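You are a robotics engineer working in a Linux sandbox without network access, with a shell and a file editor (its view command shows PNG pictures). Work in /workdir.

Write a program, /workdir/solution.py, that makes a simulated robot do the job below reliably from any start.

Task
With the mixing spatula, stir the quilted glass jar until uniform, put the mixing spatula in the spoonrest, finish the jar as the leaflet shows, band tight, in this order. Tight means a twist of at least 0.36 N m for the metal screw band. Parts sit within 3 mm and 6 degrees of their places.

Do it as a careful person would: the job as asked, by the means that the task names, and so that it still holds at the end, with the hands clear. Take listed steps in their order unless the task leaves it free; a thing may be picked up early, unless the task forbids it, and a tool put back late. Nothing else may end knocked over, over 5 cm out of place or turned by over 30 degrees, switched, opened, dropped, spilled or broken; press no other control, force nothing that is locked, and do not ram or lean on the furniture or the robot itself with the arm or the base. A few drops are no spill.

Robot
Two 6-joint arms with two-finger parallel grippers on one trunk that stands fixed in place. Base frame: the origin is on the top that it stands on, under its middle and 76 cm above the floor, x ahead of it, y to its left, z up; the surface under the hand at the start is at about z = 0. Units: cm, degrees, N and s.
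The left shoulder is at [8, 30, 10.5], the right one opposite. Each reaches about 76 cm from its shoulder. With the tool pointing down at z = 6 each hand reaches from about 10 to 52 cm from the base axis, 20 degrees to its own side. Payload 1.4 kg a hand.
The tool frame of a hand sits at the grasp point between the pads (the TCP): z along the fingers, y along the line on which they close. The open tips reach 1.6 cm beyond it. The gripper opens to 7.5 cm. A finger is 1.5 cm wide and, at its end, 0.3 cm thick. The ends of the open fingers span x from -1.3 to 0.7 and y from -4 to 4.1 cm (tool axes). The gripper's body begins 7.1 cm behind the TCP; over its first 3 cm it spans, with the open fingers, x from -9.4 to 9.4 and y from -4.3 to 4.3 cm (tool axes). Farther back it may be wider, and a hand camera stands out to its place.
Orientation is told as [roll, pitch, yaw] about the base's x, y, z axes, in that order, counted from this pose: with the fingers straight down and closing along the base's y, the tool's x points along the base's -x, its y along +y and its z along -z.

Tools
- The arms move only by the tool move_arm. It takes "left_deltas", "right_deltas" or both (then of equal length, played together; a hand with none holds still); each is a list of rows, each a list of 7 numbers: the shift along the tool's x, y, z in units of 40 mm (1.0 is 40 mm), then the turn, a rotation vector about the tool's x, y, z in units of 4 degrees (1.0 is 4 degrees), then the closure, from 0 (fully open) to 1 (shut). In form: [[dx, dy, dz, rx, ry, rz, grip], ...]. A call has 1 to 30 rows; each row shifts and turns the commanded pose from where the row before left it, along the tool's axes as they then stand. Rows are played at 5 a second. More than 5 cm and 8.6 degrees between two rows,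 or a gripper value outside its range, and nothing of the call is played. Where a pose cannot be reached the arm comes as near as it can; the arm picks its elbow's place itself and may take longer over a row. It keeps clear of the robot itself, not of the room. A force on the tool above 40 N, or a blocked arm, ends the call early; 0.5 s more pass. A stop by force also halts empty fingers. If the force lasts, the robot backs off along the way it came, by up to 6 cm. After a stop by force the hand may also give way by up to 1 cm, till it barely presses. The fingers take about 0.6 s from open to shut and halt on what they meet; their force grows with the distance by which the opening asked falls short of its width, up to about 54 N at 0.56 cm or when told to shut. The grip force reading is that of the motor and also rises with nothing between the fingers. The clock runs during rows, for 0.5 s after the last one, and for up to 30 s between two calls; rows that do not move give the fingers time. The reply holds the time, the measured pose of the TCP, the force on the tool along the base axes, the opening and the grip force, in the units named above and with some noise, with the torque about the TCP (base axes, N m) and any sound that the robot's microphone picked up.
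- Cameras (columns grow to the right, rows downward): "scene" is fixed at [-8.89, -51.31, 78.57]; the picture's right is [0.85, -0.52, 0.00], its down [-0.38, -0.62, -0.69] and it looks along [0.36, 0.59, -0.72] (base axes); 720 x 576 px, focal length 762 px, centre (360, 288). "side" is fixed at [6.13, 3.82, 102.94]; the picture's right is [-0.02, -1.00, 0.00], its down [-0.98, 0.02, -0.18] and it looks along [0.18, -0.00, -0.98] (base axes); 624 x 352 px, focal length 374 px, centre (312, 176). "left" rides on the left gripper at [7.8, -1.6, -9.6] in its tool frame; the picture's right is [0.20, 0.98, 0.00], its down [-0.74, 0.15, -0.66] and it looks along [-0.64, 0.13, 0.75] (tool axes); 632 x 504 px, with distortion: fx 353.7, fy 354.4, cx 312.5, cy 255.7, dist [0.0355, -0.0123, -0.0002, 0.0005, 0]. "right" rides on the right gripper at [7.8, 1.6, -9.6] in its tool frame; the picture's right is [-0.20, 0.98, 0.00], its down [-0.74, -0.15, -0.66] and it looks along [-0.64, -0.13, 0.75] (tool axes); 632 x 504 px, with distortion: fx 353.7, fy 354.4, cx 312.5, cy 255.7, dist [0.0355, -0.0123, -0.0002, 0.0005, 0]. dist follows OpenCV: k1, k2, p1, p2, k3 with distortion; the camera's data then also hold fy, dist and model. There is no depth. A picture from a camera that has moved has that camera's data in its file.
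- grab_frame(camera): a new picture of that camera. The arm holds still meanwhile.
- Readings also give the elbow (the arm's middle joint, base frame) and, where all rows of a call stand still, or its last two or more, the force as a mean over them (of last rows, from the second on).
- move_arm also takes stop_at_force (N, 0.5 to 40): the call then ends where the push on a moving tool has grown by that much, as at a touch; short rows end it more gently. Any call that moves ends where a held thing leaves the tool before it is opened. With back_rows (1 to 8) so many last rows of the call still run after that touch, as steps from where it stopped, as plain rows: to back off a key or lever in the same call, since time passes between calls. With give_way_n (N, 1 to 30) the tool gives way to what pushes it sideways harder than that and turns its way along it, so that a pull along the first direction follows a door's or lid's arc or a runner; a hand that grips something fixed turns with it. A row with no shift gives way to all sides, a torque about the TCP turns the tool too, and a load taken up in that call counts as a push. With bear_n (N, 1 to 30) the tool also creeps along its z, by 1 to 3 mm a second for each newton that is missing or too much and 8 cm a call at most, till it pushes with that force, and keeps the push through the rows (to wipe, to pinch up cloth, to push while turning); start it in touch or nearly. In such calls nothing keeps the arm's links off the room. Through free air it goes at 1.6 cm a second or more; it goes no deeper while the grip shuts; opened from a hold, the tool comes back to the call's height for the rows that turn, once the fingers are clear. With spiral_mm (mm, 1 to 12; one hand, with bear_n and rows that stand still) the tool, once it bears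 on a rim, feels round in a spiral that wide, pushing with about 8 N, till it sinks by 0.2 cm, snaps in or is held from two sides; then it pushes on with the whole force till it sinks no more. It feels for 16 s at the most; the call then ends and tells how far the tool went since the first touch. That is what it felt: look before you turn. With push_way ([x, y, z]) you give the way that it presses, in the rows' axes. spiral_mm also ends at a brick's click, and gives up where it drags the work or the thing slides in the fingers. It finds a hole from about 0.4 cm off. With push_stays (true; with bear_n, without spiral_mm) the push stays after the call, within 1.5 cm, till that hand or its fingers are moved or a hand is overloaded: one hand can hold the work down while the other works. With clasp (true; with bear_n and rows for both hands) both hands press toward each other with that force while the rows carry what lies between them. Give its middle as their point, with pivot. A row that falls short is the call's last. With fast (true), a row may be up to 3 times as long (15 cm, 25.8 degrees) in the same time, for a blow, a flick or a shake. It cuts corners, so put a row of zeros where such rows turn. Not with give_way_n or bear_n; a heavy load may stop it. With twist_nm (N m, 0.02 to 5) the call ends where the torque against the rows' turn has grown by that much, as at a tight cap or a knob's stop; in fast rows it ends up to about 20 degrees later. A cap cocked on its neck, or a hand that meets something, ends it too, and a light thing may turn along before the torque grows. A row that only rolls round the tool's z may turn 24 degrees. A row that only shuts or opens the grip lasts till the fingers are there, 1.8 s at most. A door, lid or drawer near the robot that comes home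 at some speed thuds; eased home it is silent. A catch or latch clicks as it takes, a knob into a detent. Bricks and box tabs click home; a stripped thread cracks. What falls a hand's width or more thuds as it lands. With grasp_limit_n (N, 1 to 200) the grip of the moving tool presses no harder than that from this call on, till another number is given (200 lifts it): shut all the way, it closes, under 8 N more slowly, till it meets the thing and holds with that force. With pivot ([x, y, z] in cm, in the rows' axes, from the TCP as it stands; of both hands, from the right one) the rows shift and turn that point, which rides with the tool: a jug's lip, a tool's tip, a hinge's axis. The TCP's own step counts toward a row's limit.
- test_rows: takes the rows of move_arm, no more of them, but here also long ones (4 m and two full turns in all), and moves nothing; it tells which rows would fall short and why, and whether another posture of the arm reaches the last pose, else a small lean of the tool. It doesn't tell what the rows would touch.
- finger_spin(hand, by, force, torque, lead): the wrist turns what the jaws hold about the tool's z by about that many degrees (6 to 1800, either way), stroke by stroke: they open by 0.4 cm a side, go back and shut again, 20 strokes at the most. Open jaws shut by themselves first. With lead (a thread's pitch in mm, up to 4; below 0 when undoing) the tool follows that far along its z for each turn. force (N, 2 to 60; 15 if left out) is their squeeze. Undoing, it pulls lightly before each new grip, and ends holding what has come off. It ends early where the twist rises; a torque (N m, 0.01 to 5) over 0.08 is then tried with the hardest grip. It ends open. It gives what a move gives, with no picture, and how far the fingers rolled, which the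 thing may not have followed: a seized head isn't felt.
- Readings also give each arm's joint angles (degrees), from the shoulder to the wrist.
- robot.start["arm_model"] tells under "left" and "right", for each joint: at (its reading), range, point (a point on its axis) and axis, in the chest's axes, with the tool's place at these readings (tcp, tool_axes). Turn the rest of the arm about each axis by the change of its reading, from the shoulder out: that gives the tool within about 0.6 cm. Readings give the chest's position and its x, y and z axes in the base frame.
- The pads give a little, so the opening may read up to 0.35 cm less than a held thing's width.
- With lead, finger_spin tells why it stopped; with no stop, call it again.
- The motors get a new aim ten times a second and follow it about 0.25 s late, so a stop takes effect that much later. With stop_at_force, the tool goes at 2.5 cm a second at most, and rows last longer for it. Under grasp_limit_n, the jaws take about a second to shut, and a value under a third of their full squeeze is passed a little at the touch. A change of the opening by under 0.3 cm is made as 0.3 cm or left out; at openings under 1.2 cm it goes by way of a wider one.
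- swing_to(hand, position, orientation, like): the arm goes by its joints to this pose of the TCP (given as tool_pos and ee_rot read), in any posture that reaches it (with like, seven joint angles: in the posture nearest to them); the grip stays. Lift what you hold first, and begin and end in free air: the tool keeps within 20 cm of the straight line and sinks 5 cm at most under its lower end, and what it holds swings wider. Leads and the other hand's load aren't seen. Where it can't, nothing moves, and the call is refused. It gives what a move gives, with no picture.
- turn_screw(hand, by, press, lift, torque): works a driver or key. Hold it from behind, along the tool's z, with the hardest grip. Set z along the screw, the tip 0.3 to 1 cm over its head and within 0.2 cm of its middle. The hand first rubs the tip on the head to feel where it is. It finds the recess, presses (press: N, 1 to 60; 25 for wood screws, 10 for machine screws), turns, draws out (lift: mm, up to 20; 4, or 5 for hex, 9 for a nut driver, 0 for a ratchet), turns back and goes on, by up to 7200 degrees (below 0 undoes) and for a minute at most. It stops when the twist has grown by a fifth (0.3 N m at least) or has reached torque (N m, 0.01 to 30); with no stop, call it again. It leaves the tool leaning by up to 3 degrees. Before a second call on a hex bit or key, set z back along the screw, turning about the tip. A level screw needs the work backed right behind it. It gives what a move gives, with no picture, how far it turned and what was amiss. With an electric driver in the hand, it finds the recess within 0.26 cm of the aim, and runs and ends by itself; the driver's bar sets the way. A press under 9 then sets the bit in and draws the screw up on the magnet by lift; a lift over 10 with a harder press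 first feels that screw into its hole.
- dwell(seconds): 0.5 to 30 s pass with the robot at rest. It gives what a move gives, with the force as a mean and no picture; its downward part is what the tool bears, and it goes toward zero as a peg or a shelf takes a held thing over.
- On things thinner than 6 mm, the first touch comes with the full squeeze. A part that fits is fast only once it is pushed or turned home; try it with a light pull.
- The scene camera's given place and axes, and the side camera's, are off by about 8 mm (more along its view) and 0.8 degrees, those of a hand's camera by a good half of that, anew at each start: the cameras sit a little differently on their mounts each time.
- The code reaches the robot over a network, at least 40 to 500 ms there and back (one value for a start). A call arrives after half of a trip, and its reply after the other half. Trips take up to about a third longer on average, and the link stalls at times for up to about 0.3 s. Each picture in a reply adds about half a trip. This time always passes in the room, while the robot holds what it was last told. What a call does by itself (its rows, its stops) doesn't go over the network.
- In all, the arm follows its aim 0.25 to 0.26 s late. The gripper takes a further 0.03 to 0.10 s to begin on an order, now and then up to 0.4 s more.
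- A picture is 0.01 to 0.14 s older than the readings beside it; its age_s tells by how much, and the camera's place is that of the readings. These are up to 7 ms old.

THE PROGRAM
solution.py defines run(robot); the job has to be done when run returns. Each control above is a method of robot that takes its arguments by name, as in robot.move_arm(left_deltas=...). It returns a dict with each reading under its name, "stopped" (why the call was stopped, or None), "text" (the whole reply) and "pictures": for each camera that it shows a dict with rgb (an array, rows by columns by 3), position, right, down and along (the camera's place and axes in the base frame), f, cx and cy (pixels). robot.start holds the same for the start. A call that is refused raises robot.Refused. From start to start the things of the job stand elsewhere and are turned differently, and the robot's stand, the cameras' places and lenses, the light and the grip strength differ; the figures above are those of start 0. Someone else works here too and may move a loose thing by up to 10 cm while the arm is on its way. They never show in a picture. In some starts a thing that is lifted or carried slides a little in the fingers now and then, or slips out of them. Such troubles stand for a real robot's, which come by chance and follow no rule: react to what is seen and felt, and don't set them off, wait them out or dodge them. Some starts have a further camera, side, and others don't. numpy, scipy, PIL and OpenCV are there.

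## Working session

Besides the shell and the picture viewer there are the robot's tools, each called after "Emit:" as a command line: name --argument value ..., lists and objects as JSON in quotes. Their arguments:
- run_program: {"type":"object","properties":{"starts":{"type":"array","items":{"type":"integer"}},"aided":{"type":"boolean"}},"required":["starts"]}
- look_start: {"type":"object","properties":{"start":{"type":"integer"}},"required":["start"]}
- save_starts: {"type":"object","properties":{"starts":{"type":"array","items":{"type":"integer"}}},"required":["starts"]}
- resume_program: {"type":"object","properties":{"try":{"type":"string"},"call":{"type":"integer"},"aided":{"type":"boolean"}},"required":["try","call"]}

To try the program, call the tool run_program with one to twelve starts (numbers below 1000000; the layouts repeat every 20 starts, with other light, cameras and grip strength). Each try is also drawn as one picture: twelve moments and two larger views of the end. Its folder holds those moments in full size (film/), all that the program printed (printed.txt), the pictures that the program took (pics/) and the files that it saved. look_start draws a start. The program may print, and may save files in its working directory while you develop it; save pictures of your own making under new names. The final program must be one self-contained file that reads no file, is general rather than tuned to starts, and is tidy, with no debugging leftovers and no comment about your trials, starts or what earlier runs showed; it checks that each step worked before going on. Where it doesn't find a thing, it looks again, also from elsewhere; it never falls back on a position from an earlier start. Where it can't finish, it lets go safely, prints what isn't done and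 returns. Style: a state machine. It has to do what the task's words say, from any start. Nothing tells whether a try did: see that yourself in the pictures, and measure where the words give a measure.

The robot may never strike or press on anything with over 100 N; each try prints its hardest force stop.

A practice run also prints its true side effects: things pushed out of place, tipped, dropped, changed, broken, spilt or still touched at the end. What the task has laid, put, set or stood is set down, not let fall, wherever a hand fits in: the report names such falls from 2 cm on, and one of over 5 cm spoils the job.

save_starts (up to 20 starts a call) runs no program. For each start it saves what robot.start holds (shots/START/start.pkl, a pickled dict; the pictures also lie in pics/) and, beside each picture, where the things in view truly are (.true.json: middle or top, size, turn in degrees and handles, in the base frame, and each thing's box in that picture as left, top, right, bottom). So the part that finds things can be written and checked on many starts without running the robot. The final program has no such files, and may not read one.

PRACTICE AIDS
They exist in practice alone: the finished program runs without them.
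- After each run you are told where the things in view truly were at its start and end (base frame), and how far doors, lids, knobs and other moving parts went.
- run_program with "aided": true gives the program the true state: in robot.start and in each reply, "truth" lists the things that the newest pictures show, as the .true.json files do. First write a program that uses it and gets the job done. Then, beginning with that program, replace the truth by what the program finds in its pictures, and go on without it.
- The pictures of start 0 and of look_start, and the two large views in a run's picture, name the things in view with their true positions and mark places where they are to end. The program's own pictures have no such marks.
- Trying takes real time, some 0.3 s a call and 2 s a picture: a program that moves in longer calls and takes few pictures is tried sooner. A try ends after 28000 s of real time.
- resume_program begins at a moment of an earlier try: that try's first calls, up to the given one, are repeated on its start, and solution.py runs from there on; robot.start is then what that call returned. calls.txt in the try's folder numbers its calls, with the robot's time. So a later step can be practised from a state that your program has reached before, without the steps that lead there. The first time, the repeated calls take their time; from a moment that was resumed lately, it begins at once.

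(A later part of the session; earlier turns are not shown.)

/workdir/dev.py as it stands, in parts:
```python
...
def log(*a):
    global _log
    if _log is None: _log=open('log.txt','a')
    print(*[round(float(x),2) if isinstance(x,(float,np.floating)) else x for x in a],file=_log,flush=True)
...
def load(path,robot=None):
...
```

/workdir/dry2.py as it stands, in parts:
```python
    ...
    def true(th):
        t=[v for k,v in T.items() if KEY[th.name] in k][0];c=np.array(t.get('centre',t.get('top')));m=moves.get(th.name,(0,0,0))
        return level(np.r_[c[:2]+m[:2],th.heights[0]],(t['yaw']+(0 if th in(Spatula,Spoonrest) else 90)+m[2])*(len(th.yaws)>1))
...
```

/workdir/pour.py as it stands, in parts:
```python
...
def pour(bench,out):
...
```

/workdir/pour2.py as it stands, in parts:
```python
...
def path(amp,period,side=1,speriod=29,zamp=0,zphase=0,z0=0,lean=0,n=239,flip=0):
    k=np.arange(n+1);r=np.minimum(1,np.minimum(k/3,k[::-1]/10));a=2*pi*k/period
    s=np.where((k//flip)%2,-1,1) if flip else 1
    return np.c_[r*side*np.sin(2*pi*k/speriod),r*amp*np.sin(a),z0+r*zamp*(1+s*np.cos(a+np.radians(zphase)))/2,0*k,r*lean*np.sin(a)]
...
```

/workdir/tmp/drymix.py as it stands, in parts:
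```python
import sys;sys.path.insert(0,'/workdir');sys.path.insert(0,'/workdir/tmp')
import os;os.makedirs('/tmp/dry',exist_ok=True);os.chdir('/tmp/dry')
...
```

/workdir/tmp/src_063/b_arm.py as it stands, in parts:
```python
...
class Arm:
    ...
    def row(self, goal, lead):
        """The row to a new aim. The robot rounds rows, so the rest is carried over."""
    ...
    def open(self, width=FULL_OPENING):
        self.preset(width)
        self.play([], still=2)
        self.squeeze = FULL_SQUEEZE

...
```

```bash
cd /workdir && cat tmp/ps2.py && ls runs | tail -15 && wc -l src/* solution.py
```

```text
import sys;sys.path.insert(0,'/workdir')
from meas import *
def brown(im,m):
    c=np.log(cv2.GaussianBlur(im,(0,0),1.5)+np.float32(8));w=(c[...,0]-c[...,2])[m];w=w-np.percentile(w,10);return (w>.3).mean()
run=sys.argv[1];rows=[];H=190
for s in sys.argv[2:]:
    d=pickle.load(open(f'/workdir/runs/{run}_start{s}/pour.pkl','rb'))
    def f(i):
        i=np.float32(i);i=np.uint8(np.clip(i*200/np.percentile(i,85,axis=(0,1)),0,255));return cv2.resize(i,(i.shape[1]*H//i.shape[0],H),interpolation=cv2.INTER_AREA)
    m=np.hypot(*np.mgrid[-3.6:3.6:397j,-3.6:3.6:397j])<2.4
    print(s,[round(float(brown(t,m[:t.shape[0],:t.shape[1]])),2) for t in d['tops']])
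    ims=[f(t[30:-30,30:-30]) for t in d['tops'][:5]]+[f(d['walls'][-1][220:,20:-20])]+([f(d['strip'][1][60:380,100:480])] if 'strip' in d else []);cv2.putText(ims[0],s,(3,22),0,.8,(255,0,0),2);rows.append(ims)
row(rows)
065_start6
065_start7
065_start9
066_start1
066_start10
066_start11
066_start13
066_start15
066_start17
066_start2
066_start3
066_start4
066_start6
066_start7
066_start8
   105 src/a_geom.py
   417 src/b_arm.py
   107 src/c_calib.py
   275 src/d_vision.py
   175 src/e_things.py
   165 src/f_bench.py
   102 src/g_take.py
   146 src/h_stir.py
   149 src/i_close.py
   204 src/j_dress.py
    70 src/k_machine.py
  1915 solution.py
  3830 total
```

```bash
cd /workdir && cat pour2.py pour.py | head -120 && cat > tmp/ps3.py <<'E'
import sys;sys.path.insert(0,'/workdir')
from meas import *
import collections
def warm(im):
    c=np.log(cv2.GaussianBlur(im,(0,0),1.5)+np.float32(8));return c[...,0]-c[...,2]
def brown(im,m):
    w=warm(im)[m];w=w-np.percentile(w,10);return (w>.3).mean()
S=[1,2,3,4,6,7,8,10,11,13,15,17];D=collections.defaultdict(list)
m=np.hypot(*np.mgrid[-3.6:3.6:397j,-3.6:3.6:397j])<2.4
for s in S:
    d=pickle.load(open(f'/workdir/runs/066_start{s}/pour.pkl','rb'))
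    for i,r in enumerate(d):
        r['s']=s;r['i']=i;t=r['top'];r['b']=brown(t,m[:t.shape[0],:t.shape[1]]);D[r['name']].append(r)
if __name__=='__main__':
    for n,L in D.items():
        print(n.ljust(6),' '.join(f"{r['s']}/{r['i']}:{r['b']:.2f}" for r in L),' mean later',np.round(np.mean([r['b'] for r in L if r['i']>0]),2))
    print(r['sides'][0].shape)
E
python tmp/ps3.py
```

```text
from pour import *
def path(amp,period,side=1,speriod=29,zamp=0,zphase=0,z0=0,lean=0,n=239,flip=0):
    k=np.arange(n+1);r=np.minimum(1,np.minimum(k/3,k[::-1]/10));a=2*pi*k/period
    s=np.where((k//flip)%2,-1,1) if flip else 1
    return np.c_[r*side*np.sin(2*pi*k/speriod),r*amp*np.sin(a),z0+r*zamp*(1+s*np.cos(a+np.radians(zphase)))/2,0*k,r*lean*np.sin(a)]
def perform2(arm,P):
    if np.abs(P[:,3:]).max()>0: return perform(arm,P)
    F=arm.target@arm.hold;A=np.c_[F[:3,1],F[:3,2],Z];J=np.radians(arm.levers(arm.goal,apply(arm.hold,Spatula.tip)))[:3]
    arm.play(arm.goal+np.c_[P[:,:3]@A.T@np.linalg.inv(J),0*P[:,:3]])
def topview(bench):
    L,A=bench.arms;jar=bench.places[Jar][:3,3]
    A.move(upright_spatula(bench,12.5),speed=12);q=A.goal.copy();A.swing(q-40*SWIVEL)
    L.travel(L.posture(view_pose(L,jar+5*Z,-Z,20.5,60,(0,-.45))));im=plane(L.look(),jar+5*Z,X,Y,(-3.6,3.6),(-3.6,3.6),55,0)
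    L.travel(L.posture(side_grip(jar+16*Z,side_yaw(bench),8)));A.swing(q);return im
def mix4(bench,rounds,out,tip=1.3):
    left,right=bench.arms;R=bench.rig.robot;yaw=side_yaw(bench);out.setdefault('walls',[]);out.setdefault('tops',[])
    right.travel(bench.overhand(upright_spatula(bench,12)))
    bench.measure_held(right,side_views(bench),(0.4,0.3,0.5,0,4,2),2)
    while len(out['tops'])<len(rounds):
        hold_neck(bench);right.move(upright_spatula(bench,11),speed=12,still=1)
        bench.measure_held(right,[left.look()],(0.25,0.05,0.1,0,4,0),2)
        right.move(upright_spatula(bench,11),upright_spatula(bench,tip),speed=8)
        perform2(right,rounds[len(out['tops'])])
        right.move(upright_spatula(bench,11),speed=8,still=1)
        v=left.look();out['walls'].append(v.rgb[:440,150:480][::-1,::-1].copy());log('look',R.t,tipT(R),time.strftime('%T'))
        bench.measure_held(right,[v],(0.25,0.05,0.1,0,4,0),2);log('hold',gap(right.hold@Spatula.grasp,pose()))
        left.press(0,left.push_point);left.open();left.shift(-5*direction(yaw))
        out['tops'].append(topview(bench));keep(out)
def main(robot,PAT,tip=1.3):
    s=which(robot);out={}
    STATES['stir']=(lambda b,t:mix4(b,PAT[s],out,tip),Spatula,'take the spatula')
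    STATES['take the lid']=(lambda b,t:pour(b,out),Lid,'lay the lid on')
    go(robot,until='lay the lid on',scene=False)
from mix2 import *
POUR=np.array([[63,-22,137,-1,117,13],[71,-12,133,6,126,-18],[74,-1,132,9,131,-42],[77,6,129,9,134,-63],[80,12,124,7,135,-77],[83,19,119,5,138,-90],[86,27,111,4,143,-104],[89,39,93,24,156,-114]],float)
def keep(d): pickle.dump(d,open('pour.pkl','wb'))
def mix3(bench,rounds,out,tip=1.3):
    left,right=bench.arms;R=bench.rig.robot;yaw=side_yaw(bench)
    right.travel(bench.overhand(upright_spatula(bench,12)))
    bench.measure_held(right,side_views(bench),(0.4,0.3,0.5,0,4,2));hold_neck(bench)
    right.move(upright_spatula(bench,11),speed=5,still=1)
    out['walls']=[]
    for calls in rounds+[None]:
        v=left.look();out['walls'].append(v.rgb[:440,150:480][::-1,::-1].copy());keep(out);log('look',R.t,tipT(R),time.strftime('%T'))
        if calls is None: break
        bench.measure_held(right,[v],(0.25,0.05,0.1,0,4,0))
        right.move(upright_spatula(bench,11),upright_spatula(bench,tip),speed=8)
        for P in calls: P(bench) if callable(P) else perform(right,P)
        right.move(upright_spatula(bench,11),speed=8,still=1)
    left.press(0,left.push_point);left.open();left.shift(-5*direction(yaw))
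def pour(bench,out):
    L,A=bench.arms;jar=bench.places[Jar];R=bench.rig.robot
    bench.park(A);A.preset();L.preset()
    L.travel(L.posture(view_pose(L,jar[:3,3]+5*Z,-Z,20.5,60,(0,-.45))));out['top']=plane(L.look(),jar[:3,3]+5*Z,X,Y,(-3.6,3.6),(-3.6,3.6),55,0);keep(out)
    yaw=side_yaw(bench);neck=jar[:3,3]+9.3*Z
    L.travel(L.posture(side_grip(neck+6*Z,yaw,7)));L.move(side_grip(neck,yaw,4));L.move(side_grip(neck,yaw),speed=3);L.shut(54)
    A.swing((-25,-20,105,70,90,0))
    L.move(side_grip(neck+5*Z,yaw));L.swing(POUR[0]);L.swing(POUR[1]);out['tilts']=[]
    for q in POUR[2:]:
        L.play(np.linspace(L.goal,q,9)[1:])
        if len(out['tilts'])<3: out['tilts'].append(L.look().rgb[:440,100:530][::-1,::-1].copy())
        log('pour',R.t,tipT(R),time.strftime('%T'))
    L.play([],still=4);out['tilts'].append(L.look().rgb[:440,100:530][::-1,::-1].copy())
    L.swing(POUR[-1]-12*SHOULDER,POUR[3]-20*SHOULDER,POUR[0]-(50,0,0,0,0,0));out['strip']=[]
    for y in (-4,-12,-20):
        A.travel(A.posture(view_pose(A,np.array((24,y,0.)),-Z,18,0,(0,-.35))));v=A.look()
        out['strip'].append(plane(v,np.array((0,0,.5)),-Y,X,(-y-11,-y+11),(16,32),28,0));keep(out)
def main(robot,PAT,tip=1.3):
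    s=which(robot);out={}
    STATES['stir']=(lambda b,t:mix3(b,PAT[s],out,tip),Spatula,'lay the spatula in the spoonrest')
    STATES['take the lid']=(lambda b,t:pour(b,out),Lid,'lay the lid on')
    go(robot,until='lay the lid on',scene=False)
flat   1/0:0.36 2/3:0.20 3/4:0.29 4/3:0.28 8/2:0.32 11/2:0.24  mean later 0.27
diag   1/1:0.20 2/0:0.21 4/2:0.27 7/2:0.29 11/3:0.25 13/4:0.27  mean later 0.25
U      1/2:0.34 3/0:0.35 4/1:0.27 11/4:0.27 13/1:0.33 15/1:0.33 17/4:0.38  mean later 0.32
arch   1/3:0.31 2/4:0.26 3/3:0.24 4/0:0.29 8/1:0.28 10/4:0.22 15/4:0.18 17/3:0.16  mean later 0.23
liss   1/4:0.29 2/1:0.31 6/0:0.33 7/3:0.34 8/4:0.31 10/3:0.30 17/2:0.30  mean later 0.31
circ   2/2:0.41 6/3:0.37 7/4:0.43 8/3:0.34 10/0:0.42  mean later 0.39
beat   3/1:0.33 4/4:0.26 11/1:0.36 13/0:0.29 15/2:0.25  mean later 0.3
edge   3/2:0.44 6/2:0.40 8/0:0.34 10/1:0.43 15/3:0.36 17/0:0.37  mean later 0.41
chop   6/1:0.29 7/0:0.26 10/2:0.18 13/2:0.25 15/0:0.25 17/1:0.30  mean later 0.25
slowz  6/4:0.41 7/1:0.35 11/0:0.37 13/3:0.28  mean later 0.35
(248, 200, 3)
```

```bash
cd /workdir && cat > tmp/ps4.py <<'E'
import sys;sys.path.insert(0,'/workdir/tmp')
from ps3 import *
H=170
def f(i):
    i=np.float32(i);i=np.uint8(np.clip(i*200/np.percentile(i,85,axis=(0,1)),0,255));return cv2.resize(i,(i.shape[1]*H//i.shape[0],H),interpolation=cv2.INTER_AREA)
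rows=[]
for n in sys.argv[2:]:
    L=[r for r in D[n]][-6:]
    if sys.argv[1]=='top': ims=[f(r['top'][30:-30,30:-30]) for r in L]
    else: ims=[f(x[30:]) for r in L[-4:] for x in r['sides']]
    cv2.putText(ims[0],n,(3,22),0,.8,(255,0,0),2);rows.append(ims)
row(rows)
E
python tmp/ps4.py top arch diag chop flat circ; cp tmp/a.png tmp/b.png; python tmp/ps4.py side arch diag chop flat circ
```

```text
(no output)
```

View /workdir/tmp/b.png

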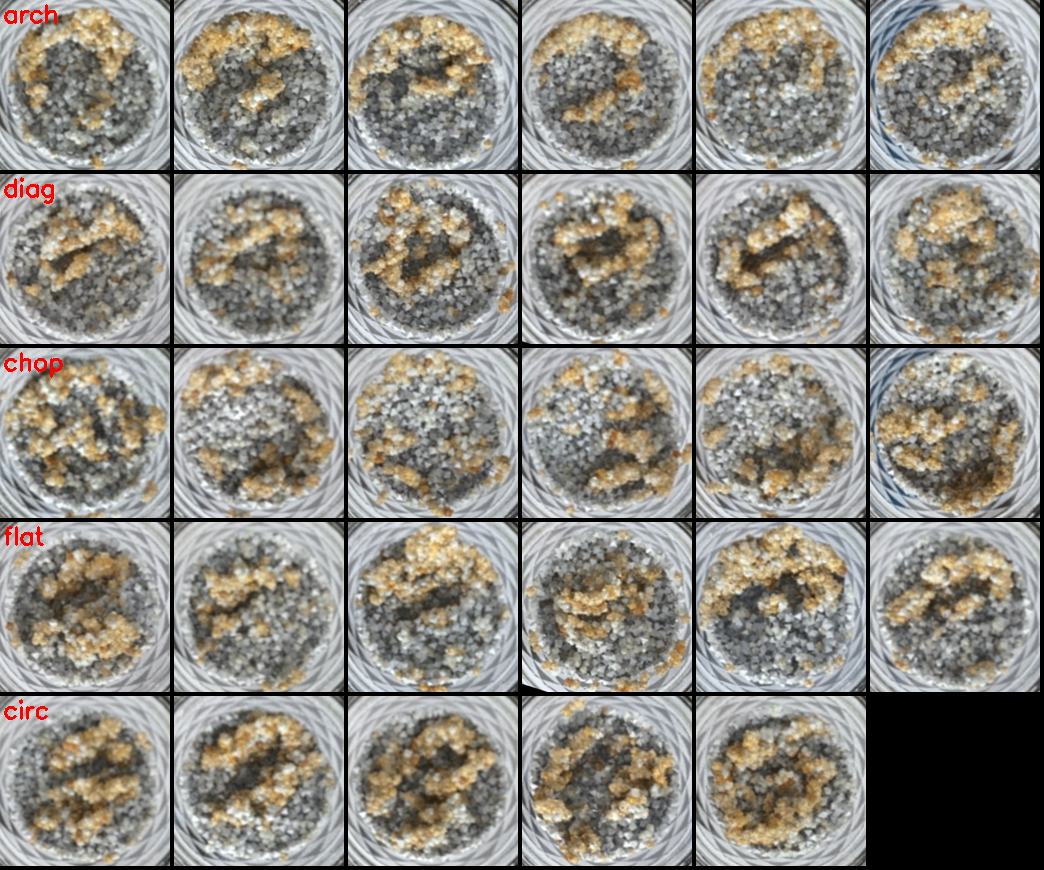

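View /workdir/tmp/a.png

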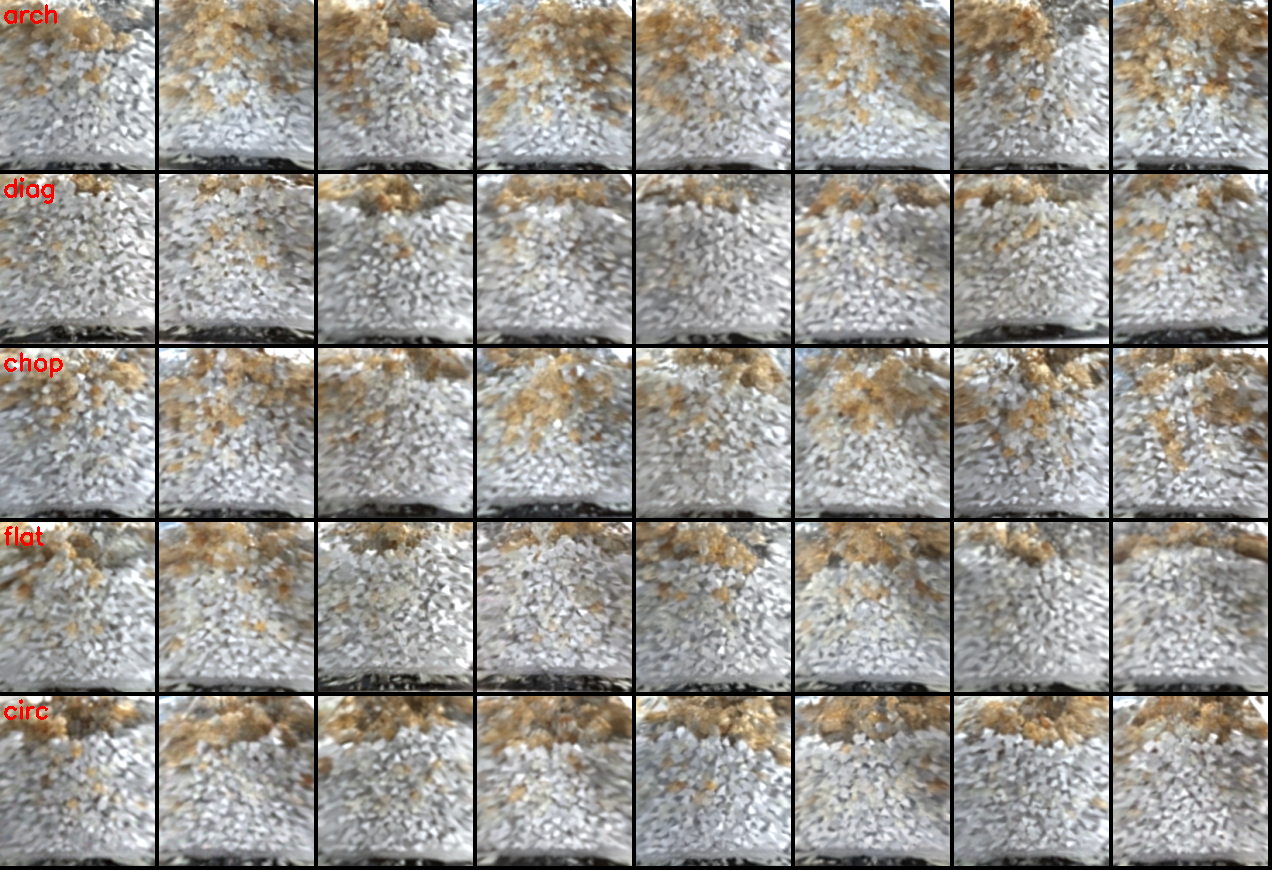

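```bash
cd /workdir && python tmp/ps4.py top U liss beat edge slowz; cp tmp/a.png tmp/b.png; python tmp/ps4.py side U liss beat edge slowz; ls shots/1 shots/1/pics; python - <<'E'
import json,glob
f=sorted(glob.glob('/workdir/shots/1/**/*scene*.true.json',recursive=True))[0]
d=json.load(open(f))
for t in (d if isinstance(d,list) else d.get('things',d)): print(str(t)[:260])
E
```

```text
shots/1:
pics
start.pkl

shots/1/pics:
000_left.json
000_left.png
000_left.true.json
000_right.json
000_right.png
000_right.true.json
000_scene.json
000_scene.png
000_scene.true.json
000_side.json
000_side.png
000_side.true.json
{'name': 'mixing spatula', 'centre': [25.9, -13.3, 0.3], 'size': [17.5, 2.1, 0.5], 'yaw': -12.0, 'tilt': 0, 'foot_top_z': [0.0, 0.5], 'box': [396, 299, 464, 349]}
{'name': 'quilted glass jar', 'centre': [31.1, 5.1, 5.1], 'size': [6.6, 6.6, 10.1], 'yaw': -90.0, 'tilt': 0, 'foot_top_z': [0.0, 10.1], 'box': [312, 296, 355, 368]}
{'name': 'spoonrest inside', 'top': [42.0, -7.5, 0.4], 'size': [20.0, 6.0], 'yaw': -90.0}
{'name': 'flat metal lid', 'centre': [21.4, 16.1, 2.1], 'size': [6.8, 6.8, 0.2], 'yaw': -90.0, 'tilt': 0, 'foot_top_z': [2.0, 2.2], 'box': [322, 391, 350, 419]}
{'name': 'round scrub label', 'centre': [43.2, 30.9, 3.9], 'size': [4.8, 4.8, 0.0], 'yaw': -91.0, 'tilt': 0, 'foot_top_z': [3.9, 4.0], 'box': [143, 369, 175, 389]}
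{'name': 'jar collar', 'centre': [41.8, 12.6, 1.7], 'size': [11.6, 8.1, 1.5], 'yaw': -91.0, 'tilt': 0, 'foot_top_z': [0.9, 2.4], 'box': [228, 332, 253, 363]}
{'name': 'small wooden scoop', 'centre': [46.4, 24.5, 4.5], 'size': [1.8, 1.8, 7.2], 'yaw': -91.0, 'tilt': 0, 'foot_top_z': [0.9, 8.1], 'box': [172, 327, 186, 356]}
{'name': 'essential oil vial', 'centre': [46.3, 19.0, 3.6], 'size': [1.4, 1.4, 5.4], 'yaw': -91.0, 'tilt': 0, 'foot_top_z': [0.9, 6.3], 'box': [204, 323, 213, 341]}
{'name': 'metal screw band', 'centre': [28.5, 24.9, 0.8], 'size': [7.3, 7.3, 1.6], 'yaw': -60.0, 'tilt': 0, 'foot_top_z': [0.0, 1.6], 'box': [228, 400, 276, 440]}
{'name': 'jar finishing board', 'centre': [42.7, 20.0, 2.0], 'size': [28.0, 11.0, 3.9], 'yaw': -91.0, 'tilt': 0, 'foot_top_z': [0.0, 3.9], 'box': [127, 330, 306, 425]}
{'name': 'lid', 'centre': [33.5, 41.5, 7.5], 'size': [2.4, 2.4, 1.8], 'yaw': -80.0, 'tilt': 0, 'foot_top_z': [6.6, 8.4], 'box': [121, 415, 140, 436]}
{'name': 'vanilla cap', 'centre': [26.0, 34.5, 9.8], 'size': [2.4, 2.4, 1.5], 'yaw': -78.0, 'tilt': 0, 'foot_top_z': [9.0, 10.5], 'box': [194, 403, 213, 423]}
{'name': 'medium measuring spoon', 'centre': [30.9, -25.0, 0.6], 'size': [11.6, 3.3, 1.2], 'yaw': 7.0, 'tilt': 0, 'foot_top_z': [0.0, 1.3], 'box': [421, 271, 476, 298]}
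{'name': 'small measuring spoon', 'centre': [29.1, -29.9, 0.5], 'size': [10.6, 2.7, 1.0], 'yaw': -2.0, 'tilt': 0, 'foot_top_z': [0.0, 1.0], 'box': [449, 266, 495, 292]}
{'name': 'lavender oil bottle', 'centre': [33.5, 41.5, 4.0], 'size': [3.2, 3.2, 8.0], 'yaw': -80.0, 'tilt': 0, 'foot_top_z': [0.0, 8.0], 'box': [122, 431, 150, 472]}
{'name': 'vanilla extract bottle', 'centre': [26.0, 34.5, 5.1], 'size': [4.6, 2.5, 10.2], 'yaw': -78.0, 'tilt': 0, 'foot_top_z': [0.0, 10.2], 'box': [190, 417, 226, 477]}
```

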